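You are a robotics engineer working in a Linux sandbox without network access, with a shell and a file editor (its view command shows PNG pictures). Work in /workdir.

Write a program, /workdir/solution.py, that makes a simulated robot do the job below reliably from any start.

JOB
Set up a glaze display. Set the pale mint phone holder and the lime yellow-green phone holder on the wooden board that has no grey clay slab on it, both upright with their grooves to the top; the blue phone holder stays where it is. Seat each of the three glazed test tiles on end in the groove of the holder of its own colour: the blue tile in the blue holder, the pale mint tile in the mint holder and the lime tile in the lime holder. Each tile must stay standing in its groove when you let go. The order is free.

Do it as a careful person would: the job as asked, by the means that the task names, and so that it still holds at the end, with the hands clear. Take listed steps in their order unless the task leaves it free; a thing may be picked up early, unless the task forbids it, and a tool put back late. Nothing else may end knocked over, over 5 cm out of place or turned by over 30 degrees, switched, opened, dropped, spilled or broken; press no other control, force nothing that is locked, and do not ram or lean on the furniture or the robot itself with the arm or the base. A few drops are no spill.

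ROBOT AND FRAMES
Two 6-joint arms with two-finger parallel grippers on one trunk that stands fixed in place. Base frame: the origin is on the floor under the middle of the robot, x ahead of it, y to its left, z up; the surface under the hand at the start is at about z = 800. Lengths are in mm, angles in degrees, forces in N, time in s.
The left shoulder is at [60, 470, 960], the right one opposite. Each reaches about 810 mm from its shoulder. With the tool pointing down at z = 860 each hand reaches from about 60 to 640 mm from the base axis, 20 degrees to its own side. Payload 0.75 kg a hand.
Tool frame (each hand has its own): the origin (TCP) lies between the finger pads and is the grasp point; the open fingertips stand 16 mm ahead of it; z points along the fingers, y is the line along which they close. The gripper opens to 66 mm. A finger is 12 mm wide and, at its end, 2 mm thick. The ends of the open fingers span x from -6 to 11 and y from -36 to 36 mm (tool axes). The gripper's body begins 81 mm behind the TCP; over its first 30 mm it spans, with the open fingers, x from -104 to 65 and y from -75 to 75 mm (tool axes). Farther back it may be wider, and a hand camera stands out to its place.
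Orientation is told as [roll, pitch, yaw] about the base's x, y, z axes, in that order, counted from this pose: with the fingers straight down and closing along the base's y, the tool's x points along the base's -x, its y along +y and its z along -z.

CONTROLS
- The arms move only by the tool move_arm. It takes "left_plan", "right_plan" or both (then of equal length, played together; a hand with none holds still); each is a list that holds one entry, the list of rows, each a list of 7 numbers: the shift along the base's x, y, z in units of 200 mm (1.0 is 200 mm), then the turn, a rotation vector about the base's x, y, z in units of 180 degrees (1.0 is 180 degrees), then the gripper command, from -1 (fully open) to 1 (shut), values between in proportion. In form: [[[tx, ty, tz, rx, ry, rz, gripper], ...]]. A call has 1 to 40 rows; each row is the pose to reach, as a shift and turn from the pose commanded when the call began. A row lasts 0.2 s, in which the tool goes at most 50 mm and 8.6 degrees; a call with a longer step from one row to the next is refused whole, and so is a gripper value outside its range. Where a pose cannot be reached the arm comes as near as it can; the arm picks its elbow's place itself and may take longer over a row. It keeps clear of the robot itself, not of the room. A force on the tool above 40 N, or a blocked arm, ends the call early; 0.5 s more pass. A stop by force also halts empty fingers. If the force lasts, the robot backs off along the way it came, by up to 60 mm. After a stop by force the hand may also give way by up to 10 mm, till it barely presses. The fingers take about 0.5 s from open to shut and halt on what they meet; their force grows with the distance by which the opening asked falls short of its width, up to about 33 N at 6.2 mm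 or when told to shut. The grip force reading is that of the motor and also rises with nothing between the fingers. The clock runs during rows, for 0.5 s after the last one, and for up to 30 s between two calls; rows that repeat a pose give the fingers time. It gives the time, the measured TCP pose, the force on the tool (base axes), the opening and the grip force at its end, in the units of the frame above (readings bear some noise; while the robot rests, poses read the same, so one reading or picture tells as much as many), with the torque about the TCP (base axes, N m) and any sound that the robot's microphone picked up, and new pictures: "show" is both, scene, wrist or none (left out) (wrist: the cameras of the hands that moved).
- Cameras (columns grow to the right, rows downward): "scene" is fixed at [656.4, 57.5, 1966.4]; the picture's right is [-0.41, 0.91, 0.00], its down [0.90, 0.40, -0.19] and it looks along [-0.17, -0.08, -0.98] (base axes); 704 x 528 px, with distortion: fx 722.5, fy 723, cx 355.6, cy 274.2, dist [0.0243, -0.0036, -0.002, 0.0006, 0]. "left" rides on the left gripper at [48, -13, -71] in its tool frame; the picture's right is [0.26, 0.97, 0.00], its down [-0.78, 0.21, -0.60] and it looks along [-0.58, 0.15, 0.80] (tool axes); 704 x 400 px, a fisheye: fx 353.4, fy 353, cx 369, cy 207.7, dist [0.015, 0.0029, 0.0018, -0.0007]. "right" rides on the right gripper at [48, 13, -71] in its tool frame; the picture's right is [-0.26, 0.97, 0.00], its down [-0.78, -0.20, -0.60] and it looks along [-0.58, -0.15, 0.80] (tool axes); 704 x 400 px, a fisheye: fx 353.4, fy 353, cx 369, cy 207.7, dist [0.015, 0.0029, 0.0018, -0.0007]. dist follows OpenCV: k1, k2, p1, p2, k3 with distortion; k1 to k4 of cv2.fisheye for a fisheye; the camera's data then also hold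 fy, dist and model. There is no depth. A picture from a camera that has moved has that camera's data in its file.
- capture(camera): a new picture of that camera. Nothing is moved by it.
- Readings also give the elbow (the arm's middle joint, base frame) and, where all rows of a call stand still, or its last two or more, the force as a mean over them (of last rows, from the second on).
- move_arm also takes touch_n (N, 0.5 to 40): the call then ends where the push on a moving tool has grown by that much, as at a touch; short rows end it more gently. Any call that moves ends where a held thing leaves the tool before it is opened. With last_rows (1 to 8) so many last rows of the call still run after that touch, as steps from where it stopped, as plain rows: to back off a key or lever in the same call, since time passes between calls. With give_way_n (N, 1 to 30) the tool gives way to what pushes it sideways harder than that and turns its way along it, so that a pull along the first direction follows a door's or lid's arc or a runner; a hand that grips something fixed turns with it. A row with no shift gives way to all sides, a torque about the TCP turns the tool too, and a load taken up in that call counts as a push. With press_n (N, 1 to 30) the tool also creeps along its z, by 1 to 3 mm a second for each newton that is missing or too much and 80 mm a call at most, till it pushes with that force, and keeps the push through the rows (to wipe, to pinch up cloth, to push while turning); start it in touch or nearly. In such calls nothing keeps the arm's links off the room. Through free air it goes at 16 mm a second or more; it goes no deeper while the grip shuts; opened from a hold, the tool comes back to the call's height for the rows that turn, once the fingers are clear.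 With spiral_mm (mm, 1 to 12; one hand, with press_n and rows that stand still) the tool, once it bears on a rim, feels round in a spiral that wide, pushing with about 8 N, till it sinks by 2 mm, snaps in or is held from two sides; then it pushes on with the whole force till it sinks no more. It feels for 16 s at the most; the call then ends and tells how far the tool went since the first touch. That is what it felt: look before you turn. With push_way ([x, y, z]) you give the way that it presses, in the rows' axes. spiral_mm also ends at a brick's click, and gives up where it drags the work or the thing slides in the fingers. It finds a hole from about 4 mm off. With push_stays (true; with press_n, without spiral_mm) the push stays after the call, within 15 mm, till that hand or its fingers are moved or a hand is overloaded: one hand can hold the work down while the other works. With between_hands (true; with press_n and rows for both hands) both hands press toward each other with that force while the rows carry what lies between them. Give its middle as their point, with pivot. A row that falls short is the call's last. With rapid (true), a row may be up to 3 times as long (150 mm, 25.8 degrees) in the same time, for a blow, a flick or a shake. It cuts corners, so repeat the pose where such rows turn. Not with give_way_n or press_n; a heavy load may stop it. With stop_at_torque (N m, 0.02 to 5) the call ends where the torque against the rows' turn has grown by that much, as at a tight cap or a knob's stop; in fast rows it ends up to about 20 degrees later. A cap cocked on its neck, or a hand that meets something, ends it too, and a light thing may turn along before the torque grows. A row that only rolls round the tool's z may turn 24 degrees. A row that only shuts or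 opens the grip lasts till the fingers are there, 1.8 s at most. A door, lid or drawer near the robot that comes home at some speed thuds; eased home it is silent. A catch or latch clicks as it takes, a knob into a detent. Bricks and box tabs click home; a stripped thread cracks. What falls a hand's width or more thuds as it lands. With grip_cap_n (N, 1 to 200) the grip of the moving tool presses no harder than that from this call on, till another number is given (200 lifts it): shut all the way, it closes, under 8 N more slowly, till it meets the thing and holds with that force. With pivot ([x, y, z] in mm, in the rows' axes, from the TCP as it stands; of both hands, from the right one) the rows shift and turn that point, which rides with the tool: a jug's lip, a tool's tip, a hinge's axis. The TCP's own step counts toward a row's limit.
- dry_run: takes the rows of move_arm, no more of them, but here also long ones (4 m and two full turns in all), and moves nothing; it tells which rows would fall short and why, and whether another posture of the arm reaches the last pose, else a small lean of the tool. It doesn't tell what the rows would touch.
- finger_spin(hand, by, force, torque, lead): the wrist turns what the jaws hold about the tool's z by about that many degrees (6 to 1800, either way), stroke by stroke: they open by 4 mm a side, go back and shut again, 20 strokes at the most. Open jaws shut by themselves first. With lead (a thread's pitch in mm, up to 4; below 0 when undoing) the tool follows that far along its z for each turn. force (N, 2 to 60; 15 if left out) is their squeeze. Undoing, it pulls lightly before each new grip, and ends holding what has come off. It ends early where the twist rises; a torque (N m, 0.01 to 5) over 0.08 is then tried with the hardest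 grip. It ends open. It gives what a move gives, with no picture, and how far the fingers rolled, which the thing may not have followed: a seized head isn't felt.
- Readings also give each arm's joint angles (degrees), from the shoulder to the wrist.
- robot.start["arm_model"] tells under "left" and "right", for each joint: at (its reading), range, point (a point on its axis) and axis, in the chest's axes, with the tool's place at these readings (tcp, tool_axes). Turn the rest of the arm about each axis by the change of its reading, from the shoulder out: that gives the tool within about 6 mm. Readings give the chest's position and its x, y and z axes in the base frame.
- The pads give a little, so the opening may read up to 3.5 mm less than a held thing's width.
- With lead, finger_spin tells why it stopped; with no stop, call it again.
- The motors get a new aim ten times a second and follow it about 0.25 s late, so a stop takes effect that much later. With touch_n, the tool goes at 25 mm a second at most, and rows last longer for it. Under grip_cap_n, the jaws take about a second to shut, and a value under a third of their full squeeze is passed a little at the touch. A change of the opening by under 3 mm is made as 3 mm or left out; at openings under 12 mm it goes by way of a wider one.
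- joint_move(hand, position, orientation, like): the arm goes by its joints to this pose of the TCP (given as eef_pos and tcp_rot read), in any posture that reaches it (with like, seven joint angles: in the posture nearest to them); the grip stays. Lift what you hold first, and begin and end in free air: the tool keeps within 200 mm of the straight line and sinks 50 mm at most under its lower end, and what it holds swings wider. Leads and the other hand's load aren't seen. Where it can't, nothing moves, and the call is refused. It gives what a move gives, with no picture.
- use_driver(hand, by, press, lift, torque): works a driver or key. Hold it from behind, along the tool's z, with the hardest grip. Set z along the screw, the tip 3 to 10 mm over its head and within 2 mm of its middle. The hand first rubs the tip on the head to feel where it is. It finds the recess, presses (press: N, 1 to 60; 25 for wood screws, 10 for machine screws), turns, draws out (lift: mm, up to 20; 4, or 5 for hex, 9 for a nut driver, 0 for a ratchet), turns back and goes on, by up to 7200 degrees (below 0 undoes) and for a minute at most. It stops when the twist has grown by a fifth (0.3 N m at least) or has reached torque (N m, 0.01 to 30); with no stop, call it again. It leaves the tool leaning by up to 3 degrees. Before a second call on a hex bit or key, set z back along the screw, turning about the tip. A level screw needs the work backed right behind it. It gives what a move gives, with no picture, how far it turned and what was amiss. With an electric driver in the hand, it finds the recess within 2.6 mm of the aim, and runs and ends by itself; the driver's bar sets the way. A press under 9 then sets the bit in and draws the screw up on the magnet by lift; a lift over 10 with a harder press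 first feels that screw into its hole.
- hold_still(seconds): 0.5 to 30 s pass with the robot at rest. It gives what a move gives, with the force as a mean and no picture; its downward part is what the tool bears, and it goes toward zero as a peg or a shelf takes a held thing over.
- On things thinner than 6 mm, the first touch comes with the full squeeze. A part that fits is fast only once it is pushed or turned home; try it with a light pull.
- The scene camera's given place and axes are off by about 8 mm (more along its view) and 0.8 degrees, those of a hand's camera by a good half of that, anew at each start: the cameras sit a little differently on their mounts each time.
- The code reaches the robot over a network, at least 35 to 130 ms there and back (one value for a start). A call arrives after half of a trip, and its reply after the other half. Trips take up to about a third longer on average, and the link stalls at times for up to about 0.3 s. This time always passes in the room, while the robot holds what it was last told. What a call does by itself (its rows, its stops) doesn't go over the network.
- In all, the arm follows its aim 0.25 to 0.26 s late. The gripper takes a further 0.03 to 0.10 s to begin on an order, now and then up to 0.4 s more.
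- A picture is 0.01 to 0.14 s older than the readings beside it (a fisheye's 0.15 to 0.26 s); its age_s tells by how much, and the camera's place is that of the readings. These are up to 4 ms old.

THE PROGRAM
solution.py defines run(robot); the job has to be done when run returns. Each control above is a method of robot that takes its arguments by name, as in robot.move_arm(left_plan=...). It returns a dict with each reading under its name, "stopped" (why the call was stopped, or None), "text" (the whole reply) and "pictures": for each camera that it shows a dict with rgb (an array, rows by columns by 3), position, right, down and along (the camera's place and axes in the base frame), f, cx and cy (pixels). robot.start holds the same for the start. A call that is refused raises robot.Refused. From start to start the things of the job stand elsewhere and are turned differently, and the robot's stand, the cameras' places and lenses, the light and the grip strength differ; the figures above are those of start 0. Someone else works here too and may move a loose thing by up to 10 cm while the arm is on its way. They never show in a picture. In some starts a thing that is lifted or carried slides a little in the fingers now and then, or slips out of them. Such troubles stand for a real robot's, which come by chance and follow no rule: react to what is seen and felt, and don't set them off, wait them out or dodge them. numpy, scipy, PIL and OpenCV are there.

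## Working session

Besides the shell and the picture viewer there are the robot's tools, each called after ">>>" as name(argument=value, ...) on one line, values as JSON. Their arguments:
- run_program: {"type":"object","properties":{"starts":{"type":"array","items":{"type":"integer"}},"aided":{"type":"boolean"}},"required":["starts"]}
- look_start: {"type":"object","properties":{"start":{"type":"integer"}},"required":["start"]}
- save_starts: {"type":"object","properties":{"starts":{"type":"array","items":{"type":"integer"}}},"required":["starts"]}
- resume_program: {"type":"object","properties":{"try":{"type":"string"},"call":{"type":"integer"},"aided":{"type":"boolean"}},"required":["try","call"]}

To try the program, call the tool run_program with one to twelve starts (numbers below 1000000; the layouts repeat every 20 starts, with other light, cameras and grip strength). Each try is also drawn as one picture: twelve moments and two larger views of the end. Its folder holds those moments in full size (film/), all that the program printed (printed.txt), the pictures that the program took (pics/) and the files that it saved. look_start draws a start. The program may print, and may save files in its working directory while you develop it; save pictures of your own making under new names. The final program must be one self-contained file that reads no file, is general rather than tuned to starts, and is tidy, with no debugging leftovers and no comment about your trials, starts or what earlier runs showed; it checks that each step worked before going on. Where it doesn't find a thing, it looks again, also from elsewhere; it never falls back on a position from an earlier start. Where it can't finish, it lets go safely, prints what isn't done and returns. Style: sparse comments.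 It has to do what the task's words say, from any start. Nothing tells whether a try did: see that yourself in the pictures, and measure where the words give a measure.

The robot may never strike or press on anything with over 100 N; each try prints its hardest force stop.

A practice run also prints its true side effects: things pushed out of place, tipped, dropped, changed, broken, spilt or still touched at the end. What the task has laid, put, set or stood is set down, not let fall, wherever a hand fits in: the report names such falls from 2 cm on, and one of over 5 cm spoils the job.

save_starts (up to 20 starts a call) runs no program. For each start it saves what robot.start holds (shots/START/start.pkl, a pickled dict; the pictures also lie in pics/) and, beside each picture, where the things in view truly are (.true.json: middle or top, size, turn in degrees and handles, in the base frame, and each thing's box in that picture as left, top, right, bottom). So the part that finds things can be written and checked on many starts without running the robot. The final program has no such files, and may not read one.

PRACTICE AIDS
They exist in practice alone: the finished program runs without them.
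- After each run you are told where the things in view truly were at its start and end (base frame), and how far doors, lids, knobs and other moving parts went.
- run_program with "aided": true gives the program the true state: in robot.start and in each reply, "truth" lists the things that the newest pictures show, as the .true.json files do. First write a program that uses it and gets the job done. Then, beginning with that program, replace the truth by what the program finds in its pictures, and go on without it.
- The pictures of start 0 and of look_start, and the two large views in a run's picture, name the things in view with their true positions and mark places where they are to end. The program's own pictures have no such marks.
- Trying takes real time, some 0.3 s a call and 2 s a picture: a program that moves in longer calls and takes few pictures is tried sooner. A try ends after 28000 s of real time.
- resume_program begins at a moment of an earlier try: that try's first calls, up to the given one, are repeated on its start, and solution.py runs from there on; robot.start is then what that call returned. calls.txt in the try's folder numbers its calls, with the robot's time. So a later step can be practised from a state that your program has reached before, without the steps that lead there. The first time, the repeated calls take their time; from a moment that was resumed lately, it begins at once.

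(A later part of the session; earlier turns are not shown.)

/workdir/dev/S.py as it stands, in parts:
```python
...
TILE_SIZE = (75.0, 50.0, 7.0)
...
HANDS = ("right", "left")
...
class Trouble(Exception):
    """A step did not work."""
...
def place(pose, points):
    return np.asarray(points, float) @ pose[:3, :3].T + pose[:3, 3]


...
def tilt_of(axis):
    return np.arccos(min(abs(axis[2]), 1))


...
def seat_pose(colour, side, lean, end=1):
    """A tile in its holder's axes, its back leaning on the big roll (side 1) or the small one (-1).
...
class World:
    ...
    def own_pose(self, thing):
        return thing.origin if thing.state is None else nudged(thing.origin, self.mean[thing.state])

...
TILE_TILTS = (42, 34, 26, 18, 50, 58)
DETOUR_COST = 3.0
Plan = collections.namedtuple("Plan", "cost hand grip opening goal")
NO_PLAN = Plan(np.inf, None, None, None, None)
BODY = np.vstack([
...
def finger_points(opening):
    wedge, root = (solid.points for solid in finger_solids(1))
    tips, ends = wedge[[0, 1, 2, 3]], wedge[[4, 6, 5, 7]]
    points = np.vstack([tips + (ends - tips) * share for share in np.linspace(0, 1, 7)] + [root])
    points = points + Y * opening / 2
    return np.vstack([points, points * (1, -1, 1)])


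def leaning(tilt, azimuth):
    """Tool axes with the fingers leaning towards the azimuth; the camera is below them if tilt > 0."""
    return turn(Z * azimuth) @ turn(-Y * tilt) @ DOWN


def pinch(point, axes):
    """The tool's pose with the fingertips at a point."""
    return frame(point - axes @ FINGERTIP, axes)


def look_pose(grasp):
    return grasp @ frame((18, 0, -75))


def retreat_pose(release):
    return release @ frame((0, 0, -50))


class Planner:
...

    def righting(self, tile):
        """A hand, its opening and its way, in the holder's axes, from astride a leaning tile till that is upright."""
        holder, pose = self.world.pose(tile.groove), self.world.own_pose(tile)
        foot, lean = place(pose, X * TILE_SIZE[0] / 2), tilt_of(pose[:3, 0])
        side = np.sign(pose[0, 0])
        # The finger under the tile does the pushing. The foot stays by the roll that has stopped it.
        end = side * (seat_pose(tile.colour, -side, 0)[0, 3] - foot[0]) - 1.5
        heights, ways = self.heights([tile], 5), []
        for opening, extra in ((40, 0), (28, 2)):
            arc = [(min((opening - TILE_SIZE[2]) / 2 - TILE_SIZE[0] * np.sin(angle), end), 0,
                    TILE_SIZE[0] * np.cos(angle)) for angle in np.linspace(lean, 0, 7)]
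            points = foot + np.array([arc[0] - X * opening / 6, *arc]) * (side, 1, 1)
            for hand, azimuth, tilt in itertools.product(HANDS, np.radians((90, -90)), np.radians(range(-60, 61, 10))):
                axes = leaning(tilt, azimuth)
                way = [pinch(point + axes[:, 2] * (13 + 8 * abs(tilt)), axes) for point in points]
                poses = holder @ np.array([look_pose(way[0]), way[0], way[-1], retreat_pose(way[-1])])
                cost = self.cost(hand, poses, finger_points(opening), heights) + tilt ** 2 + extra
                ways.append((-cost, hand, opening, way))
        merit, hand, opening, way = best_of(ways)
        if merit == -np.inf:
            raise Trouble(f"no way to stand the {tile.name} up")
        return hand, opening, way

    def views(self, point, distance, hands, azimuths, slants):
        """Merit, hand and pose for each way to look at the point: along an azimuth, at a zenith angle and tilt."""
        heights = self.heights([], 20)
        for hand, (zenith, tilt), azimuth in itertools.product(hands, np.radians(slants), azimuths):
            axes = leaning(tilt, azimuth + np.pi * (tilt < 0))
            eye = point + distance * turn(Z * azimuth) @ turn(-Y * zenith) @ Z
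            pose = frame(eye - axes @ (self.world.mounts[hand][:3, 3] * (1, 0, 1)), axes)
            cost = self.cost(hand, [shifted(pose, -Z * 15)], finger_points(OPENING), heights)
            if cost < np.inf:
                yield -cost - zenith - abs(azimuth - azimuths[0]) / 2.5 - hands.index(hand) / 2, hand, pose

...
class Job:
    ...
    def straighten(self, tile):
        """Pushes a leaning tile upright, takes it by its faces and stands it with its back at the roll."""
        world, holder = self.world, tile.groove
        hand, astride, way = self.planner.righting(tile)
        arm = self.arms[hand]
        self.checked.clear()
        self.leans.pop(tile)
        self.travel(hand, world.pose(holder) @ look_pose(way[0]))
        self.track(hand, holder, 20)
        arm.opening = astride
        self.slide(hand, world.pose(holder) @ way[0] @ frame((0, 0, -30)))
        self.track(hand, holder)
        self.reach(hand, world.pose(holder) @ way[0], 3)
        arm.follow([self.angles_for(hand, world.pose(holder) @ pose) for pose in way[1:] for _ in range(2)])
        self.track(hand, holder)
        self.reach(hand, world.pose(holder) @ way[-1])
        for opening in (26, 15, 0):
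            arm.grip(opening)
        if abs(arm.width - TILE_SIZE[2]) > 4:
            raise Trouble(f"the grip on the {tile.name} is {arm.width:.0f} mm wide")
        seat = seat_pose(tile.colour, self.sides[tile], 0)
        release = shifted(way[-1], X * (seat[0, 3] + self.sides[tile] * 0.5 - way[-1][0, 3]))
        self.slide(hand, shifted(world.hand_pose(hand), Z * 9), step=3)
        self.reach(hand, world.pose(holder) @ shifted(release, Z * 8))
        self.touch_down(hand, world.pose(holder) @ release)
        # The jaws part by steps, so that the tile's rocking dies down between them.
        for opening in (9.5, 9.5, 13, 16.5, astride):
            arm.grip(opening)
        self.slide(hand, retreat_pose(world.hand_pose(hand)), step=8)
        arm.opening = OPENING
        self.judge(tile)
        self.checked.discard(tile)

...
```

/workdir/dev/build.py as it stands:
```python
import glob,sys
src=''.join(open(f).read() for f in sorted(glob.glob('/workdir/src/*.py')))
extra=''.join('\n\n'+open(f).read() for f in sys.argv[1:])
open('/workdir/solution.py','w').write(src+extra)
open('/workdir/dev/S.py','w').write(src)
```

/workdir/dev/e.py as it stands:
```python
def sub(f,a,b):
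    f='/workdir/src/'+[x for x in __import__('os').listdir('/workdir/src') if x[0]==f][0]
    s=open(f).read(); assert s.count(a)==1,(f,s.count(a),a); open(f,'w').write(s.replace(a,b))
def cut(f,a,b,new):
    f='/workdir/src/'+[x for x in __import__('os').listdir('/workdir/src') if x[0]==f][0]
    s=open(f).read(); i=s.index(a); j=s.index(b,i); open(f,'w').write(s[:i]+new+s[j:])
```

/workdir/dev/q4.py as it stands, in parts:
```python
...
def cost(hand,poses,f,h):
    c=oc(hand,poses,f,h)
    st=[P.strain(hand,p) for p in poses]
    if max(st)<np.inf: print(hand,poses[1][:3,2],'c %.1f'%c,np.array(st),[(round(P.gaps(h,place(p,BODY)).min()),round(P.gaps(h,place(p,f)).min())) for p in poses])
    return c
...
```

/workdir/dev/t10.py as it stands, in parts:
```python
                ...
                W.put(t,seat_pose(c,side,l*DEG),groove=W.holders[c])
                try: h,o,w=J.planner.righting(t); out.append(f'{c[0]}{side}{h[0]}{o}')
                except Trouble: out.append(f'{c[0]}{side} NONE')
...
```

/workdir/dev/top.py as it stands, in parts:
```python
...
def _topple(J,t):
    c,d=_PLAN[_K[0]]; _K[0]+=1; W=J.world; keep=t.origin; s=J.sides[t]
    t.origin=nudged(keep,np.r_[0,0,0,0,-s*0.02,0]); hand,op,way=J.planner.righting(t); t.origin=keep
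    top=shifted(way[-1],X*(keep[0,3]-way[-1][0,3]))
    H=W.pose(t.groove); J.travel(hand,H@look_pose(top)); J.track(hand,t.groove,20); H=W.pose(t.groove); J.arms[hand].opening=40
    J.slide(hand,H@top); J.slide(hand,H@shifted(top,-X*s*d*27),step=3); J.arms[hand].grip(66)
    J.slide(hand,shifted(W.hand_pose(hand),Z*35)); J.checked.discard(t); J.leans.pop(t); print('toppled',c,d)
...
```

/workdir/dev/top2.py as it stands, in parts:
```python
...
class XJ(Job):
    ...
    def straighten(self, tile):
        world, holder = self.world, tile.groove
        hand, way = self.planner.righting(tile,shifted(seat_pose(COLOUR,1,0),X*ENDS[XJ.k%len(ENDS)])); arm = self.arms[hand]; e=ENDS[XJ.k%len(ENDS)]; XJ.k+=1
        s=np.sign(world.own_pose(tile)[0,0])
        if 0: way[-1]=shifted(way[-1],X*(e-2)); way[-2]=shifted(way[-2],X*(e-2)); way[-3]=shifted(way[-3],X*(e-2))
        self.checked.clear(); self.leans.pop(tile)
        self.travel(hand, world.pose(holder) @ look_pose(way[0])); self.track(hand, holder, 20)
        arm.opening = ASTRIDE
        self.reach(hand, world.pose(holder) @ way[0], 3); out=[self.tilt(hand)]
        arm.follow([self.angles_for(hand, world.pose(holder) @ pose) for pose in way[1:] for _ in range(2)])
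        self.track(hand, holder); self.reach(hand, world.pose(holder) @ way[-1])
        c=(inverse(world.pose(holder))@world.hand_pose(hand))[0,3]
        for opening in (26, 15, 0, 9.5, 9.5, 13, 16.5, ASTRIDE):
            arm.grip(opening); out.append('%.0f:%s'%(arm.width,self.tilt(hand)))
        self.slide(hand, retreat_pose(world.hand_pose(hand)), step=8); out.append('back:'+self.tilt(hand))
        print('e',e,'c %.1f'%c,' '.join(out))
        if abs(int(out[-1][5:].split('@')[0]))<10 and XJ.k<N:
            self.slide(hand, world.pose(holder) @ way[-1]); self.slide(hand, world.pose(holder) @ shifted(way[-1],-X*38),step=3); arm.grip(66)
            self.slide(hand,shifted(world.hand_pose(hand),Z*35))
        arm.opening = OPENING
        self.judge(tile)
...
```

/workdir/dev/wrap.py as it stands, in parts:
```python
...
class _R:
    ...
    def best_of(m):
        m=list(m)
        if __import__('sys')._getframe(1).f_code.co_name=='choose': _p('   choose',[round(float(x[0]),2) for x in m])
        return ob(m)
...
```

```bash
cd /workdir/dev && python - <<'E'
from e import *
cut('e','    def righting(self','    def views(self','''    def righting(self, tile):
        """A hand and its way, in the holder's axes, from astride a leaning tile's top till that is upright."""
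        holder, pose = self.world.pose(tile.groove), self.world.own_pose(tile)
        foot, lean = place(pose, X * TILE_SIZE[0] / 2), tilt_of(pose[:3, 0])
        side = np.sign(pose[0, 0])
        # The finger under the tile does the pushing. The foot stays by the roll that has stopped it.
        end = side * (seat_pose(tile.colour, -side, 0)[0, 3] - foot[0]) - 1.5
        arc = [(min((ASTRIDE - TILE_SIZE[2]) / 2 - TILE_SIZE[0] * np.sin(angle), end), 0, TILE_SIZE[0] * np.cos(angle))
               for angle in np.linspace(lean, 0, 7)]
        points = foot + np.array([arc[0] - X * 7, *arc]) * (side, 1, 1)
        heights, ways = self.heights([tile], 5), []
        for hand, azimuth, tilt in itertools.product(HANDS, np.radians((90, -90)), np.radians(range(-60, 61, 10))):
            axes = leaning(tilt, azimuth)
            way = [pinch(point + axes[:, 2] * (13 + 8 * abs(tilt)), axes) for point in points]
            poses = holder @ np.array([look_pose(way[0]), way[0], way[-1], retreat_pose(way[-1])])
            ways.append((-self.cost(hand, poses, finger_points(ASTRIDE), heights) - tilt ** 2, hand, way))
        merit, hand, way = best_of(ways)
        if merit == -np.inf:
            raise Trouble(f"no way to stand the {tile.name} up")
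        return hand, way

''')
sub('e','DETOUR_COST = 3.0\n','DETOUR_COST = 3.0\nASTRIDE = 40.0\n')
sub('f','hand, astride, way =','hand, way =')
sub('f','arm.opening = astride','arm.opening = ASTRIDE')
sub('f','16.5, astride)','16.5, ASTRIDE)')
E
sed -i 's/hand,op,way=/hand,way=/' top.py; sed -i 's/h,o,w=J.planner/h,w=J.planner/; s/{h\[0\]}{o}/{h[0]}/' t10.py
cd /workdir && rm -rf src_v4 && cp -r src src_v4 && python dev/build.py dev/wrap.py
```

```text
(no output)
```

>>> run_program(starts=[8,10,13,14,15,16], aided=true)

```text
start 8: the program ran to its end; ended at 425 s after 203 calls; force stops 0; side effects: none; picture: runs/024_start8/film.png
truly, at the start (base frame, mm): mint phone holder middle [520.0, 212.0, 820.0], turned -140.0 degrees; ware board top [500.0, -50.0, 812.0], turned -90.0 degrees; lime green phone holder middle [541.0, -313.0, 820.0], turned 142.0 degrees; blue test tile middle [310.0, -81.0, 803.0], turned 92.0 degrees; blue phone holder groove top [500.0, -50.0, 817.0], turned -90.0 degrees; mint test tile middle [291.0, 260.0, 803.0], turned 43.0 degrees; mint phone holder groove top [514.0, 207.0, 806.0], turned -140.0 degrees; lime test tile middle [292.0, -218.0, 803.0], turned -76.0 degrees; lime green phone holder groove top [536.0, -309.0, 805.0], turned 142.0 degrees; blue phone holder middle [500.0, -45.0, 830.0], turned -90.0 degrees; ware board middle [500.0, -50.0, 806.0], turned -90.0 degrees; banding wheel middle [690.0, -370.0, 854.0], turned to 0.0 degrees (shut 0.0, open 360.0); banding wheel base middle [690.0, -370.0, 820.0], turned -90.0 degrees; bisque phone holder middle [550.0, -549.0, 818.0], turned -10.0 degrees
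truly, at the end (base frame, mm): mint phone holder middle [446.0, 44.0, 832.0], turned -180.0 degrees; ware board top [500.0, -50.0, 812.0], turned -90.0 degrees; lime green phone holder middle [445.0, -140.0, 832.0], turned 180.0 degrees; blue test tile middle [502.0, -47.0, 855.0], turned 80.0 degrees; blue phone holder groove top [500.0, -50.0, 817.0], turned -90.0 degrees; mint test tile middle [441.0, 42.0, 856.0], turned 7.0 degrees; mint phone holder groove top [437.0, 44.0, 818.0], turned -180.0 degrees; lime test tile middle [441.0, -139.0, 855.0], turned 124.0 degrees; bisque phone holder middle [550.0, -549.0, 818.0], turned -10.0 degrees; clay slab middle [570.0, 480.0, 815.0]; phone charging pad middle [630.0, -715.0, 805.0], turned -90.0 degrees; slab board middle [615.0, 480.0, 806.0], turned -90.0 degrees; kiln power switch middle [567.0, -945.0, 961.0], turned to -12.0 degrees (shut -12.0, open 12.0); damp clay phone holder middle [689.0, -551.0, 819.0], turned 10.0 degrees
truly, parts that move: banding wheel turns from 0 (shut) to 360 (open) degrees: 0 at the start, 0 to 0 on the way, 0 at the end; kiln power switch turns from -12 (shut) to 12 (open) degrees: -12 at the start, -12 to -12 on the way, -12 at the end
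[58] the lime holder could not be approached
  [109] release blue tile est lean -0.0 at [ 2.4  1.3 42.3] true lean 0 at [2. 1.] 817.0
  [116] judge blue tile lean 0 at [1. 2.] true [0]
  [143] release lime tile est lean -0.3 at [ 3.  -0.7 42.7] true lean 0 at [ 4. -1.] 817.0
  [150] judge lime tile lean 0 at [ 2.5 -2. ] true [0]
  [177] release mint tile est lean -0.2 at [ 4.7  1.4 42. ] true lean 0 at [5. 2.] 818.0
  [184] judge mint tile lean 0 at [4.5 2. ] true [0]
  [189] judge blue tile lean 0 at [3. 0.] true [0]
  [194] judge lime tile lean 0 at [ 2.5 -2. ] true [0]
  [200] judge mint tile lean 0 at [6.5 2. ] true [0]
The display is set up.
cpu 35 calls 203 final tilts [('blue', 90), ('mint', 90), ('lime', 90)]

start 10: the program ran to its end; ended at 531 s after 264 calls; force stops 2, the hardest at 40 N; side effects: none; picture: runs/024_start10/film.png
truly, at the start (base frame, mm): mint phone holder middle [638.0, 209.0, 820.0], turned -128.0 degrees; ware board top [500.0, -50.0, 812.0], turned -90.0 degrees; lime green phone holder middle [548.0, -318.0, 820.0], turned 102.0 degrees; blue test tile middle [321.0, -77.0, 803.0], turned -12.0 degrees; blue phone holder groove top [500.0, -50.0, 817.0], turned -90.0 degrees; mint test tile middle [373.0, 221.0, 803.0], turned -8.0 degrees; mint phone holder groove top [633.0, 203.0, 806.0], turned -128.0 degrees; lime test tile middle [397.0, -362.0, 803.0], turned 50.0 degrees; lime green phone holder groove top [547.0, -311.0, 805.0], turned 102.0 degrees; needle tool middle [400.0, 734.0, 805.0], turned -90.0 degrees; blue phone holder middle [500.0, -45.0, 830.0], turned -90.0 degrees; ware board middle [500.0, -50.0, 806.0], turned -90.0 degrees; clay lump middle [587.0, 748.0, 821.0];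 clay slab middle [570.0, 480.0, 815.0]; slab board middle [615.0, 480.0, 806.0], turned -90.0 degrees; banding wheel middle [690.0, -370.0, 854.0], turned to 0.0 degrees (shut 0.0, open 360.0)
truly, at the end (base frame, mm): mint phone holder middle [446.0, 41.0, 832.0], turned 180.0 degrees; lime green phone holder middle [445.0, -148.0, 832.0], turned -180.0 degrees; blue test tile middle [502.0, -44.0, 855.0], turned 80.0 degrees; blue phone holder groove top [500.0, -48.0, 817.0], turned -90.0 degrees; mint test tile middle [442.0, 40.0, 856.0], turned -174.0 degrees; mint phone holder groove top [438.0, 41.0, 818.0], turned 180.0 degrees; lime test tile middle [442.0, -146.0, 855.0], turned -58.0 degrees; lime green phone holder groove top [438.0, -148.0, 817.0], turned -180.0 degrees; needle tool middle [400.0, 734.0, 805.0], turned -90.0 degrees; bisque phone holder middle [550.0, -549.0, 818.0], turned -10.0 degrees; clay lump middle [587.0, 748.0, 821.0]; clay slab middle [570.0, 480.0, 815.0]; phone charging pad middle [630.0, -715.0, 805.0], turned -90.0 degrees; slab board middle [615.0, 480.0, 806.0], turned -90.0 degrees; kiln power switch middle [567.0, -945.0, 961.0], turned to -12.0 degrees (shut -12.0, open 12.0); damp clay phone holder middle [689.0, -551.0, 819.0], turned 10.0 degrees
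truly, parts that move: banding wheel turns from 0 (shut) to 360 (open) degrees: 0 at the start, 0 to 0 on the way, 0 at the end; kiln door latch turns from 0 (shut) to 90 (open) degrees: -0 at the start, -0 to -0 on the way, -0 at the end; kiln power switch turns from -12 (shut) to 12 (open) degrees: -12 at the start, -12 to -12 on the way, -12 at the end
   !! 31 stopped in row 4 (left hand): the force on the tool passed its limit at 40 N (the readings are from after the stop); the commanded pose is now the measured one
[31] the left arm stopped: stopped in row 4 (left hand): the force on the tool passed its limit at 40 N (the readings are from after the stop); the commanded pose is now 
== put_down mint holder call 31
   !! 57 stopped in row 4 (left hand): the force on the tool passed its limit at 40 N (the readings are from after the stop); the commanded pose is now the measured one
[57] the left arm stopped: stopped in row 4 (left hand): the force on the tool passed its limit at 40 N (the readings are from after the stop); the commanded pose is now 
== put_down mint holder call 57
  [144] release blue tile est lean 0.2 at [ 2.8  0.9 43. ] true lean -1 at [2. 1.] 817.0
  [151] judge blue tile lean 26 at [-8.5  0. ] true [28]
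== straighten blue tile call 154
  [179] judge blue tile lean 0 at [ 3. -2.] true [0]
  [205] release lime tile est lean -0.0 at [ 2.9 -0.8 42.5] true lean 0 at [ 3. -2.] 817.0
  [212] judge lime tile lean 0 at [4.5 0. ] true [0]
  [239] release mint tile est lean -0.3 at [ 4.3  1.  41.3] true lean 0 at [4. 1.] 818.0
  [246] judge mint tile lean 0 at [6.5 0. ] true [0]
  [251] judge blue tile lean 0 at [ 3. -2.] true [0]
  [256] judge lime tile lean 0 at [4.5 0. ] true [0]
  [261] judge mint tile lean 0 at [6.5 2. ] true [0]
The display is set up.
cpu 37 calls 264 final tilts [('blue', 90), ('mint', 90), ('lime', 90)]

start 13: the program ran to its end; ended at 410 s after 201 calls; force stops 0; side effects: none; picture: runs/024_start13/film.png
truly, at the start (base frame, mm): mint phone holder middle [597.0, 241.0, 820.0], turned 68.0 degrees; ware board top [500.0, 0.0, 812.0], turned -90.0 degrees; lime green phone holder middle [501.0, -321.0, 820.0], turned -7.0 degrees; blue test tile middle [332.0, -33.0, 803.0], turned 158.0 degrees; blue phone holder groove top [500.0, 0.0, 817.0], turned -90.0 degrees; mint test tile middle [306.0, 207.0, 803.0], turned -122.0 degrees; mint phone holder groove top [600.0, 249.0, 806.0], turned 68.0 degrees; lime test tile middle [298.0, -246.0, 803.0], turned -8.0 degrees; lime green phone holder groove top [508.0, -322.0, 805.0], turned -7.0 degrees; needle tool middle [400.0, 784.0, 805.0], turned -90.0 degrees; clay lump middle [587.0, 798.0, 821.0]; blue phone holder middle [500.0, 5.0, 830.0], turned -90.0 degrees; clay slab middle [570.0, 530.0, 815.0]; wooden pottery rib middle [680.0, 879.0, 802.0], turned -15.0 degrees; ware board middle [500.0, 0.0, 806.0], turned -90.0 degrees; slab board middle [615.0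, 530.0, 806.0], turned -90.0 degrees
truly, at the end (base frame, mm): mint phone holder middle [442.0, 96.0, 832.0], turned 91.0 degrees; ware board top [500.0, 0.0, 812.0], turned -90.0 degrees; lime green phone holder middle [446.0, -96.0, 832.0], turned -179.0 degrees; blue test tile middle [503.0, 3.0, 855.0], turned -100.0 degrees; blue phone holder groove top [500.0, 0.0, 817.0], turned -90.0 degrees; mint test tile middle [445.0, 100.0, 856.0], turned 51.0 degrees; mint phone holder groove top [442.0, 104.0, 818.0], turned 91.0 degrees; lime test tile middle [441.0, -93.0, 855.0], turned 142.0 degrees; bisque phone holder middle [550.0, -499.0, 818.0], turned -10.0 degrees; clay slab middle [570.0, 530.0, 815.0]; kiln power switch middle [567.0, -895.0, 961.0], turned to -12.0 degrees (shut -12.0, open 12.0); slab board middle [615.0, 530.0, 806.0], turned -90.0 degrees; kiln door latch middle [608.0, -841.0, 1198.0], turned to -0.0 degrees (shut 0.0, open 90.0); slab guide stick middle [680.0, 522.0, 815.0], turned -90.0 degrees
truly, parts that move: banding wheel turns from 0 (shut) to 360 (open) degrees: 0 at the start, 0 to 0 on the way, 0 at the end; kiln door latch turns from 0 (shut) to 90 (open) degrees: -0 at the start, -0 to -0 on the way, -0 at the end; kiln power switch turns from -12 (shut) to 12 (open) degrees: -12 at the start, -12 to -12 on the way, -12 at the end
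  [91] release blue tile est lean -0.2 at [ 1.5  2.  40.9] true lean 0 at [2. 2.] 817.0
  [98] judge blue tile lean 0 at [3. 0.] true [0]
  [125] release lime tile est lean -0.2 at [ 4.4 -2.  42.6] true lean 0 at [ 4.9 -3.1] 817.0
  [132] judge lime tile lean 0 at [ 4.5 -2. ] true [0]
   !! 148 stopped in row 11 (left hand): the held thing left the tool; the commanded pose is now the measured one
[148] the left arm stopped: stopped in row 11 (left hand): the held thing left the tool; the commanded pose is now the measured one
  [176] release mint tile est lean -0.3 at [ 4.6 -1.5 42.4] true lean 0 at [ 4.  -2.1] 818.0
  [183] judge mint tile lean 0 at [ 4.5 -2. ] true [0]
  [188] judge blue tile lean 0 at [3. 0.] true [0]
  [193] judge lime tile lean 0 at [ 6.5 -2. ] true [0]
  [198] judge mint tile lean 0 at [ 4.5 -2. ] true [0]
The display is set up.
cpu 32 calls 201 final tilts [('blue', 90), ('mint', 90), ('lime', 90)]

start 14: the program ran to its end; ended at 539 s after 270 calls; force stops 0; side effects: none; picture: runs/024_start14/film.png
truly, at the start (base frame, mm): mint phone holder middle [562.0, 184.0, 820.0], turned 39.0 degrees; ware board top [500.0, -50.0, 812.0], turned -90.0 degrees; lime green phone holder middle [530.0, -312.0, 820.0], turned 108.0 degrees; blue test tile middle [276.0, -170.0, 803.0], turned 136.0 degrees; blue phone holder groove top [500.0, -50.0, 817.0], turned -90.0 degrees; mint test tile middle [381.0, 307.0, 803.0], turned -163.0 degrees; mint phone holder groove top [568.0, 189.0, 806.0], turned 39.0 degrees; lime test tile middle [417.0, -328.0, 803.0], turned -160.0 degrees; lime green phone holder groove top [528.0, -305.0, 805.0], turned 108.0 degrees; needle tool middle [400.0, 734.0, 805.0], turned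 -90.0 degrees; clay lump middle [587.0, 748.0, 821.0]; blue phone holder middle [500.0, -45.0, 830.0], turned -90.0 degrees; ware board middle [500.0, -50.0, 806.0], turned -90.0 degrees; clay slab middle [570.0, 480.0, 815.0]; slab board middle [615.0, 480.0, 806.0], turned -90.0 degrees; wooden pottery rib middle [680.0, 829.0, 802.0], turned -15.0 degrees
truly, at the end (base frame, mm): mint phone holder middle [446.0, 47.0, 832.0], turned 91.0 degrees; ware board top [500.0, -50.0, 812.0], turned -90.0 degrees; lime green phone holder middle [444.0, -147.0, 832.0], turned -180.0 degrees; blue test tile middle [503.0, -46.0, 855.0], turned 81.0 degrees; blue phone holder groove top [500.0, -50.0, 817.0], turned -90.0 degrees; mint test tile middle [448.0, 51.0, 856.0], turned -126.0 degrees; mint phone holder groove top [446.0, 55.0, 818.0], turned 91.0 degrees; lime test tile middle [442.0, -145.0, 855.0], turned 98.0 degrees; lime green phone holder groove top [438.0, -147.0, 817.0], turned -180.0 degrees; needle tool middle [400.0, 734.0, 805.0], turned -90.0 degrees; bisque phone holder middle [550.0, -549.0, 818.0], turned -10.0 degrees; clay lump middle [587.0, 748.0, 821.0]; clay slab middle [570.0, 480.0, 815.0]; phone charging pad middle [630.0, -715.0, 805.0], turned -90.0 degrees; slab board middle [615.0, 480.0, 806.0], turned -90.0 degrees; kiln power switch middle [567.0, -945.0, 961.0], turned to -12.0 degrees (shut -12.0, open 12.0)
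truly, parts that move: banding wheel turns from 0 (shut) to 360 (open) degrees: 0 at the start, 0 to 0 on the way, 0 at the end; kiln door latch turns from 0 (shut) to 90 (open) degrees: -0 at the start, -0 to -0 on the way, -0 at the end; kiln power switch turns from -12 (shut) to 12 (open) degrees: -12 at the start, -12 to -12 on the way, -12 at the end
  [99] release blue tile est lean -0.3 at [ 1.7  1.4 41. ] true lean 0 at [1. 2.] 818.0
  [106] judge blue tile lean 0 at [1. 4.] true [0]
== lay lime tile call 119
  [158] release lime tile est lean -0.2 at [ 2.8 -0.6 42.6] true lean 0 at [ 2. -1.] 818.0
  [165] judge lime tile lean 0 at [ 2.5 -2. ] true [0]
  [191] release mint tile est lean 0.2 at [ 6.4 -1.6 43.9] true lean 0 at [ 7.  -1.1] 818.0
  [198] judge mint tile lean 30 at [-4.6  0. ] true [31]
== straighten mint tile call 201
  [224] judge mint tile lean 32 at [-4.6  0. ] true [31]
== straighten mint tile call 227
  [252] judge mint tile lean 3 at [ 2.3 -2. ] true [0]
  [257] judge blue tile lean 0 at [1. 2.] true [0]
  [262] judge lime tile lean 0 at [ 2.5 -2. ] true [0]
  [267] judge mint tile lean 3 at [ 2.3 -2. ] true [0]
The display is set up.
cpu 40 calls 270 final tilts [('blue', 90), ('mint', 90), ('lime', 90)]

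start 15: the program ran to its end; ended at 488 s after 235 calls; force stops 0; side effects: none; picture: runs/024_start15/film.png
truly, at the start (base frame, mm): mint phone holder middle [499.0, 273.0, 820.0], turned -62.0 degrees; ware board top [500.0, 0.0, 812.0], turned -90.0 degrees; lime green phone holder middle [516.0, -280.0, 820.0], turned 11.0 degrees; blue test tile middle [296.0, 44.0, 803.0], turned 132.0 degrees; blue phone holder groove top [500.0, 0.0, 817.0], turned -90.0 degrees; mint test tile middle [300.0, 203.0, 803.0], turned 10.0 degrees; mint phone holder groove top [503.0, 266.0, 806.0], turned -62.0 degrees; lime test tile middle [393.0, -235.0, 803.0], turned -128.0 degrees; lime green phone holder groove top [523.0, -279.0, 805.0], turned 11.0 degrees; blue phone holder middle [500.0, 5.0, 830.0], turned -90.0 degrees; needle tool middle [400.0, 784.0, 805.0], turned -90.0 degrees; ware board middle [500.0, 0.0, 806.0], turned -90.0 degrees; clay lump middle [587.0, 798.0, 821.0]; banding wheel middle [690.0, -320.0, 854.0], turned to 0.0 degrees (shut 0.0, open 360.0); banding wheel base middle [690.0, -320.0, 820.0], turned -90.0 degrees; clay slab middle [570.0, 530.0, 815.0]
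truly, at the end (base frame, mm): mint phone holder middle [443.0, 97.0, 832.0], turned 179.0 degrees; ware board top [500.0, 0.0, 812.0], turned -90.0 degrees; lime green phone holder middle [446.0, -93.0, 832.0], turned -180.0 degrees; blue test tile middle [501.0, 3.0, 855.0], turned 79.0 degrees; blue phone holder groove top [500.0, 0.0, 817.0], turned -90.0 degrees; mint test tile middle [439.0, 94.0, 856.0], turned -1.0 degrees; mint phone holder groove top [435.0, 97.0, 818.0], turned 179.0 degrees; lime test tile middle [444.0, -92.0, 855.0], turned 88.0 degrees; bisque phone holder middle [550.0, -499.0, 818.0], turned -10.0 degrees; clay slab middle [570.0, 530.0, 815.0]; kiln power switch middle [567.0, -895.0, 961.0], turned to -12.0 degrees (shut -12.0, open 12.0); phone charging pad middle [630.0, -665.0, 805.0], turned -90.0 degrees; slab board middle [615.0, 530.0, 806.0], turned -90.0 degrees; slab guide stick middle [680.0, 522.0, 815.0], turned -90.0 degrees
truly, parts that move: banding wheel turns from 0 (shut) to 360 (open) degrees: 0 at the start, 0 to 0 on the way, 0 at the end; kiln power switch turns from -12 (shut) to 12 (open) degrees: -12 at the start, -12 to -12 on the way, -12 at the end; phone side button slides from 0 (shut) to 1 (open) mm: -0 at the start, -0 to -0 on the way, -0 at the end; kiln door latch turns from 0 (shut) to 90 (open) degrees: -0 at the start, -0 to -0 on the way, -0 at the end
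   !! 33 stopped in row 6 (left hand): the held thing left the tool; the commanded pose is now the measured one
[33] the left arm stopped: stopped in row 6 (left hand): the held thing left the tool; the commanded pose is now the measured one
  [108] release blue tile est lean 0.0 at [ 1.9  0.4 41.6] true lean 0 at [ 2. -0.] 817.0
  [115] judge blue tile lean 0 at [3. 0.] true [0]
  [143] release lime tile est lean -0.4 at [ 1.8 -0.9 41.6] true lean 0 at [ 2. -1.] 817.0
  [150] judge lime tile lean 0 at [2.5 0. ] true [0]
  [178] release mint tile est lean -0.1 at [ 4.5  1.6 41.4] true lean 1 at [5. 2.] 818.0
  [185] judge mint tile lean 26 at [-4.3  0. ] true [31]
== straighten mint tile call 188
  [213] judge mint tile lean 0 at [4.5 2. ] true [0]
  [218] judge blue tile lean 0 at [3. 0.] true [0]
  [223] judge lime tile lean 0 at [2.5 0. ] true [0]
  [230] judge mint tile lean 0 at [4.5 4. ] true [0]
The display is set up.
cpu 35 calls 235 final tilts [('blue', 90), ('mint', 90), ('lime', 90)]

start 16: the program ran to its end; ended at 459 s after 211 calls; force stops 0; side effects: none; picture: runs/024_start16/film.png
truly, at the start (base frame, mm): mint phone holder middle [540.0, 218.0, 820.0], turned 70.0 degrees; ware board top [500.0, 0.0, 812.0], turned -90.0 degrees; lime green phone holder middle [552.0, -315.0, 820.0], turned 12.0 degrees; blue test tile middle [332.0, 58.0, 803.0], turned 8.0 degrees; blue phone holder groove top [500.0, 0.0, 817.0], turned -90.0 degrees; mint test tile middle [393.0, 279.0, 803.0], turned 103.0 degrees; mint phone holder groove top [543.0, 226.0, 806.0], turned 70.0 degrees; lime test tile middle [320.0, -258.0, 803.0], turned 152.0 degrees; lime green phone holder groove top [559.0, -313.0, 805.0], turned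 12.0 degrees; blue phone holder middle [500.0, 5.0, 830.0], turned -90.0 degrees; needle tool middle [400.0, 784.0, 805.0], turned -90.0 degrees; ware board middle [500.0, 0.0, 806.0], turned -90.0 degrees; clay lump middle [587.0, 798.0, 821.0]; banding wheel middle [690.0, -320.0, 854.0], turned to 0.0 degrees (shut 0.0, open 360.0); banding wheel base middle [690.0, -320.0, 820.0], turned -90.0 degrees; clay slab middle [570.0, 530.0, 815.0]
truly, at the end (base frame, mm): mint phone holder middle [444.0, 97.0, 832.0], turned 179.0 degrees; ware board top [500.0, 0.0, 812.0], turned -90.0 degrees; lime green phone holder middle [446.0, -95.0, 832.0], turned -180.0 degrees; blue test tile middle [502.0, 4.0, 855.0], turned 80.0 degrees; blue phone holder groove top [500.0, 0.0, 817.0], turned -90.0 degrees; mint test tile middle [440.0, 95.0, 856.0], turned -2.0 degrees; mint phone holder groove top [436.0, 97.0, 818.0], turned 179.0 degrees; lime test tile middle [443.0, -93.0, 855.0], turned -85.0 degrees; lime green phone holder groove top [439.0, -95.0, 817.0], turned -180.0 degrees; bisque phone holder middle [550.0, -499.0, 818.0], turned -10.0 degrees; clay slab middle [570.0, 530.0, 815.0]; kiln power switch middle [567.0, -895.0, 961.0], turned to -12.0 degrees (shut -12.0, open 12.0); phone charging pad middle [630.0, -665.0, 805.0], turned -90.0 degrees; slab board middle [615.0, 530.0, 806.0], turned -90.0 degrees; slab guide stick middle [680.0, 522.0, 815.0], turned -90.0 degrees
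truly, parts that move: banding wheel turns from 0 (shut) to 360 (open) degrees: 0 at the start, 0 to 0 on the way, 0 at the end; kiln power switch turns from -12 (shut) to 12 (open) degrees: -12 at the start, -12 to -12 on the way, -12 at the end; kiln door latch turns from 0 (shut) to 90 (open) degrees: -0 at the start, -0 to -0 on the way, -0 at the end
   !! 52 stopped in row 7 (right hand): the held thing left the tool; the commanded pose is now the measured one
[52] the right arm stopped: stopped in row 7 (right hand): the held thing left the tool; the commanded pose is now the measured one
[83] the blue tile is not where it was
  [112] release blue tile est lean 0.0 at [ 0.6  1.8 41.3] true lean 0 at [1. 2.] 817.0
  [119] judge blue tile lean 0 at [3. 0.] true [0]
  [146] release lime tile est lean -0.6 at [ 2.3 -1.9 42.1] true lean 0 at [ 3. -2.] 817.0
  [153] judge lime tile lean 0 at [ 2.5 -2. ] true [0]
  [182] release mint tile est lean -0.2 at [ 4.8  1.5 41.8] true lean 0 at [5.  1.1] 818.0
  [189] judge mint tile lean 0 at [4.5 2. ] true [0]
  [194] judge blue tile lean 0 at [1. 0.] true [0]
  [199] judge lime tile lean 0 at [ 2.5 -2. ] true [0]
  [206] judge mint tile lean 0 at [4.5 2. ] true [0]
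The display is set up.
cpu 33 calls 211 final tilts [('blue', 90), ('mint', 90), ('lime', 90)]
```

```bash
cd /workdir && sed -n '/set_holder mint/,/set_holder lime/p' runs/024_start10/log.txt | grep -v "choose\|^  *blue\|^  *lime" | cut -c1-200 | head -64; echo; sed -n '/set_holder lime/,/recover/p' runs/024_start8/log.txt | grep "plan\|t=" | head -12 | cut -c1-200
```

```text
== set_holder mint holder call 21
   plan mint holder left cost 5.79 tool z [0.38, -0.28, -0.88] goal [438.7  47.5 812.5]
  [22] l t=57.3 n=26  miss [ 1.8 -0.8  0.8] [-0.2 -0.4 -0.1] q [ 23.  33.  80.   9.  41. -21.] F [1.7, -2.8, -0.9] w 65.9
  [23] fit left wb:0.21 bh:0.97 mh:0.89 wob [ 0.1  0.4 -0.   0.1 -0.2  0.1]
       mint holder  [636.6 207.9 820. ] yaw -127.9 tilt 0.0 z0 800.0 | err [-1.4 -1.1 -0. ] yaw -128.0 tilt 0 z0 800.0 
   plan mint holder left cost 6.33 tool z [0.27, -0.04, -0.96] goal [439.7  47.5 812.5]
  [24] l t=60.5 n=6  miss [-0.3  0.6  1.3] [0.1 0.  0.1] q [ 24.  56.  38.  -5.  72. -14.] F [-19.6, 8.3, -4.1] w 55.1
  [25] fit left mh:0.99 wob [-0.7  0.1 -0.6  0.1 -0.1 -0. ]
       mint holder  [637.5 207.5 820. ] yaw -127.8 tilt 0.1 z0 800.0 | err [-0.5 -1.5 -0. ] yaw -128.0 tilt 0 z0 800.0 
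  [26] l t=62.7 n=3  miss [ 0.4 -0.3  1.2] [-0.1  0.2  0. ] q [ 24.  63.  32.  -5.  72. -14.] F [-15.9, 6.9, -2.8] w 55.1
  [27] fit left mh:0.97 wob [-0.8  0.1 -0.6  0.1 -0.2 -0. ]
       mint holder  [638.  207.1 820. ] yaw -127.5 tilt 0.1 z0 799.9 | err [-0.  -1.9 -0. ] yaw -128.0 tilt 0 z0 800.0 
  [28] grip 0 41.3 25.8
  [29] l t=66.7 n=5  miss [-0.8  0.8 -5.5] [0.3 0.3 0.1] q [ 24.  62.  29.  -5.  75. -14.] F [-9.6, 5.2, -5.7] w 41.3
  [30] fit left mh:0.97 wob [-0.8  0.1 -0.6  0.1 -0.2 -0. ]
       mint holder H [638.5 208.8 838.3] yaw -127.8 tilt 1.0 z0 817.6 | err [ 0.5 -2.2  0.3] yaw -128.0 tilt 1 z0 818.0 own [ 0.3  0.8 -0.1  1.1  0.2 -0.1]
== lay mint holder call 30
   !! 31 stopped in row 4 (left hand): the force on the tool passed its limit at 40 N (the readings are from after the stop); the commanded pose is now the measured one
[31] the left arm stopped: stopped in row 4 (left hand): the force on the tool passed its limit at 40 N (the readings are from after the stop); the commanded pose is now the measured one
== recover call 31
== put_down mint holder call 31
  [32] l t=70.4 n=4  miss [ -0.1   4.4 -12. ] [0.5 0.9 0.9] q [ 24.  63.  27.  -5.  77. -14.] F [1.8, 0.1, -2.3] w 41.3
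  [33] l t=72.0 n=2 PRESS miss [ 0.4  3.6 -8.7] [0.2 0.4 0.6] q [ 24.  62.  30.  -5.  74. -14.] F [27.7, -11.0, -2.6] w 41.3
  [34] l t=73.5 n=2 PRESS miss [ 1.3  3.  -4.6] [0.1 0.2 0.6] q [ 24.  62.  30.  -5.  74. -14.] F [16.0, -7.0, -4.1] w 41.3
  [35] l t=74.9 n=1 PRESS miss [ 0.5  3.3 -4.6] [0.1 0.2 0.5] q [ 24.  62.  31.  -5.  73. -14.] F [-13.0, 6.2, -5.2] w 41.3
  [36] l t=76.3 n=1 PRESS miss [3.2 1.9 0.5] [-0.2 -0.6  0.4] q [ 24.  62.  31.  -5.  72. -14.] F [-5.8, 2.5, 1.6] w 41.3
  [37] l t=77.8 n=2 PRESS miss [2.7 2.2 0.3] [-0.1 -0.6  0.4] q [ 24.  62.  32.  -5.  71. -14.] F [9.2, -3.6, 3.5] w 41.3
  [38] l t=79.4 n=2 PRESS miss [2.1 2.8 0.1] [ 0.  -0.3  0.6] q [ 24.  62.  32.  -5.  71. -14.] F [1.3, -0.5, 9.6] w 41.3
  [39] l t=81.0 n=2 PRESS miss [3.8 2.2 3.6] [-0.  -0.6  0.5] q [ 24.  63.  31.  -5.  71. -14.] F [11.8, -4.7, 15.3] w 41.3
  [41] grip 37.9 41.3 13.7
  [42] grip 44.3 44.3 0.0
  [43] grip 54.3 54.3 0.1
  [44] l t=89.9 n=7  miss [  0.4   3.5 -10.6] [0.3 0.6 0.6] q [ 24.  56.  39.  -6.  72. -13.] F [25.4, -10.7, 1.5] w 54.3
  [45] l t=96.9 n=29 PRESS miss [ -0.9   1.9 -10.5] [-0.5  1.  -0.1] q [-35. -11. 114.  -0.  78.  -0.] F [12.3, 8.0, 3.2] w 65.9
== survey call 46
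  [47] fit scene wb:0.98 bh:0.98 lh:0.67 mh:0.70 bt:1.00 lt:1.00 mt:1.00 wob 
== set_holder mint holder call 47
   plan mint holder left cost 6.65 tool z [0.38, -0.27, -0.88] goal [440.2  47.1 812.6]
  [48] l t=105.0 n=26  miss [ 0.2 -1.6  5.1] [ 0.  -0.8 -0.3] q [ 23.  33.  79.   8.  42. -19.] F [-1.3, 1.2, -2.7] w 65.9
  [49] fit left wb:0.25 bh:0.95 mh:0.91 wob [-0.6 -0.1 -0.2 -0.  -0.2  0.1]
       mint holder  [643.7 210.2 820. ] yaw -127.3 tilt 0.0 z0 800.0 | err [-1.3 -1.8 -0. ] yaw -127.0 tilt 0 z0 800.0 
   plan mint holder left cost 7.03 tool z [0.34, 0.05, -0.94] goal [440.6  47.3 812.6]
  [50] l t=108.3 n=6  miss [-0.5 -0.1  1.5] [-0.1  0.2 -0.4] q [ 26.  56.  39. -13.  70. -10.] F [-14.6, 7.5, -5.0] w 55.1
  [51] fit left mh:0.97 wob [-0.9 -0.1 -0.3  0.  -0.1 -0. ]
       mint holder  [644.3 210.1 820. ] yaw -127.0 tilt 0.0 z0 800.0 | err [-0.7 -1.9 -0. ] yaw -127.0 tilt 0 z0 800.0 
  [52] l t=110.4 n=3  miss [-1.  -1.2  3.4] [ 0.   0.1 -0.4] q [ 26.  62.  33. -13.  70. -11.] F [8.8, -4.6, -1.1] w 55.1
  [53] fit left mh:0.96 wob [-0.9 -0.  -0.3  0.  -0.1 -0. ]
       mint holder  [644.6 209.9 820. ] yaw -127.0 tilt 0.0 z0 800.0 | err [-0.4 -2.1 -0. ] yaw -127.0 tilt 0 z0 800.0 
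  [54] grip 0 41.6 26.1
  [55] l t=114.3 n=5  miss [ 0.1 -1.5  4.8] [-0.3 -0.4 -0.1] q [ 26.  61.  30. -13.  74. -11.] F [18.4, -8.9, 1.1] w 41.6
  [56] fit left mh:0.97 wob [-0.9 -0.  -0.3  0.  -0.1 -0. ]
       mint holder H [645.7 208.3 849. ] yaw -127.6 tilt 0.6 z0 828.5 | err [-0.3 -2.7 -0. ] yaw -127.0 tilt 1 z0 829.0 own [ 0.2  1.1  0.   0.5  0.1 -0.1]
== lay mint holder call 56
   !! 57 stopped in row 4 (left hand): the force on the tool passed its limit at 40 N (the readings are from after the stop); the commanded pose is now the measured one
[57] the left arm stopped: stopped in row 4 (left hand): the force on the tool passed its limit at 40 N (the readings are from after the stop); the commanded pose is now the measured one
== recover call 57
== put_down mint holder call 57
  [58] l t=118.0 n=4  miss [ -1.    1.5 -10.7] [0.6 0.8 0.2] q [ 26.  63.  28. -13.  76. -12.] F [-22.5, 11.2, -5.3] w 41.6
  [59] l t=119.3 n=1 PRESS miss [ 0.4  0.7 -3.4] [0.3 0.  0.1] q [ 26.  62.  30. -13.  73. -11.] F [30.0, -14.8, -1.7] w 41.6
  [60] l t=120.7 n=1 PRESS miss [ 0.1  0.9 -2.5] [0.3 0.  0.1] q [ 26.  62.  31. -13.  72. -11.] F [15.1, -6.4, -2.0] w 41.6
  [61] l t=122.1 n=1 PRESS miss [1.1 0.1 1.2] [ 0.1 -0.4  0.2] q [ 26.  62.  31. -13.  72. -11.] F [22.5, -11.2, -1.1] w 41.6
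  [62] l t=123.6 n=2 PRESS miss [ 0.1  1.  -8.2] [0.3 0.2 0.4] q [ 26.  63.  32. -13.  71. -10.] F [14.1, -7.5, 9.9] w 41.6
  [63] l t=125.3 n=2 PRESS miss [ 0.6  0.8 -4.2] [0.2 0.1 0.3] q [ 26.  63.  32. -13.  71. -10.] F [10.9, -5.3, -5.1] w 41.6
  [64] l t=126.6 n=1 PRESS miss [0.8 0.7 0.2] [0.2 0.1 0.3] q [ 26.  63.  32. -13.  71. -10.] F [16.9, -7.9, -1.0] w 41.6

   plan lime holder right cost 2.56 tool z [0.19, -0.15, -0.97] goal [ 431.2 -151.2  812.4]
  [48] r t=109.3 n=31  miss [ 1.4 -0.1 -0.2] [ 0.1 -0.1 -0.1] q [  22.   24.   87.  -13.   60. -113.] F [12.4, 4.3, 2.0] w 66.0
   plan lime holder right cost 4.45 tool z [0.35, 0.04, -0.94] goal [ 432.2 -148.9  812.4]
  [52] r t=121.7 n=45  miss [ 0.2 -0.3 -0.6] [ 0.  -0.2 -0.2] q [ 19.  19.  97.  -6.  41. 150.] F [6.6, 2.8, -0.3] w 66.0
   plan lime holder right cost 3.47 tool z [0.39, 0.51, -0.77] goal [ 432.4 -148.9  812.4]
  [54] r t=125.5 n=9  miss [-0.1  0.3  1.3] [ 0.1 -0.2  0.1] q [  1.  17. 111.  55.  36.  90.] F [1.6, 0.6, -0.6] w 66.0
   plan lime holder right cost 4.48 tool z [0.4, 0.51, -0.77] goal [ 434.5 -147.8  812.2]
  [57] r t=135.2 n=31  miss [-1.3  0.5  0.1] [ 0.1 -0.   0.2] q [ -2.  17. 115.  60.  36. -99.] F [2.2, -0.9, 0.7] w 66.0
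   plan lime holder right cost 4.45 tool z [0.35, 0.04, -0.94] goal [ 434.5 -147.7  812.2]
   plan lime holder right cost 3.43 tool z [0.39, 0.51, -0.77] goal [ 434.3 -148.2  812.3]
  [63] r t=149.8 n=22  miss [-1.3 -0.3 -2.7] [-0.   0.6 -0.1] q [  2.  18. 110.  54.  36.  91.] F [1.9, -0.7, -2.0] w 66.0
   plan lime holder right cost 3.48 tool z [0.39, 0.51, -0.77] goal [ 434.1 -148.1  812.2]
```

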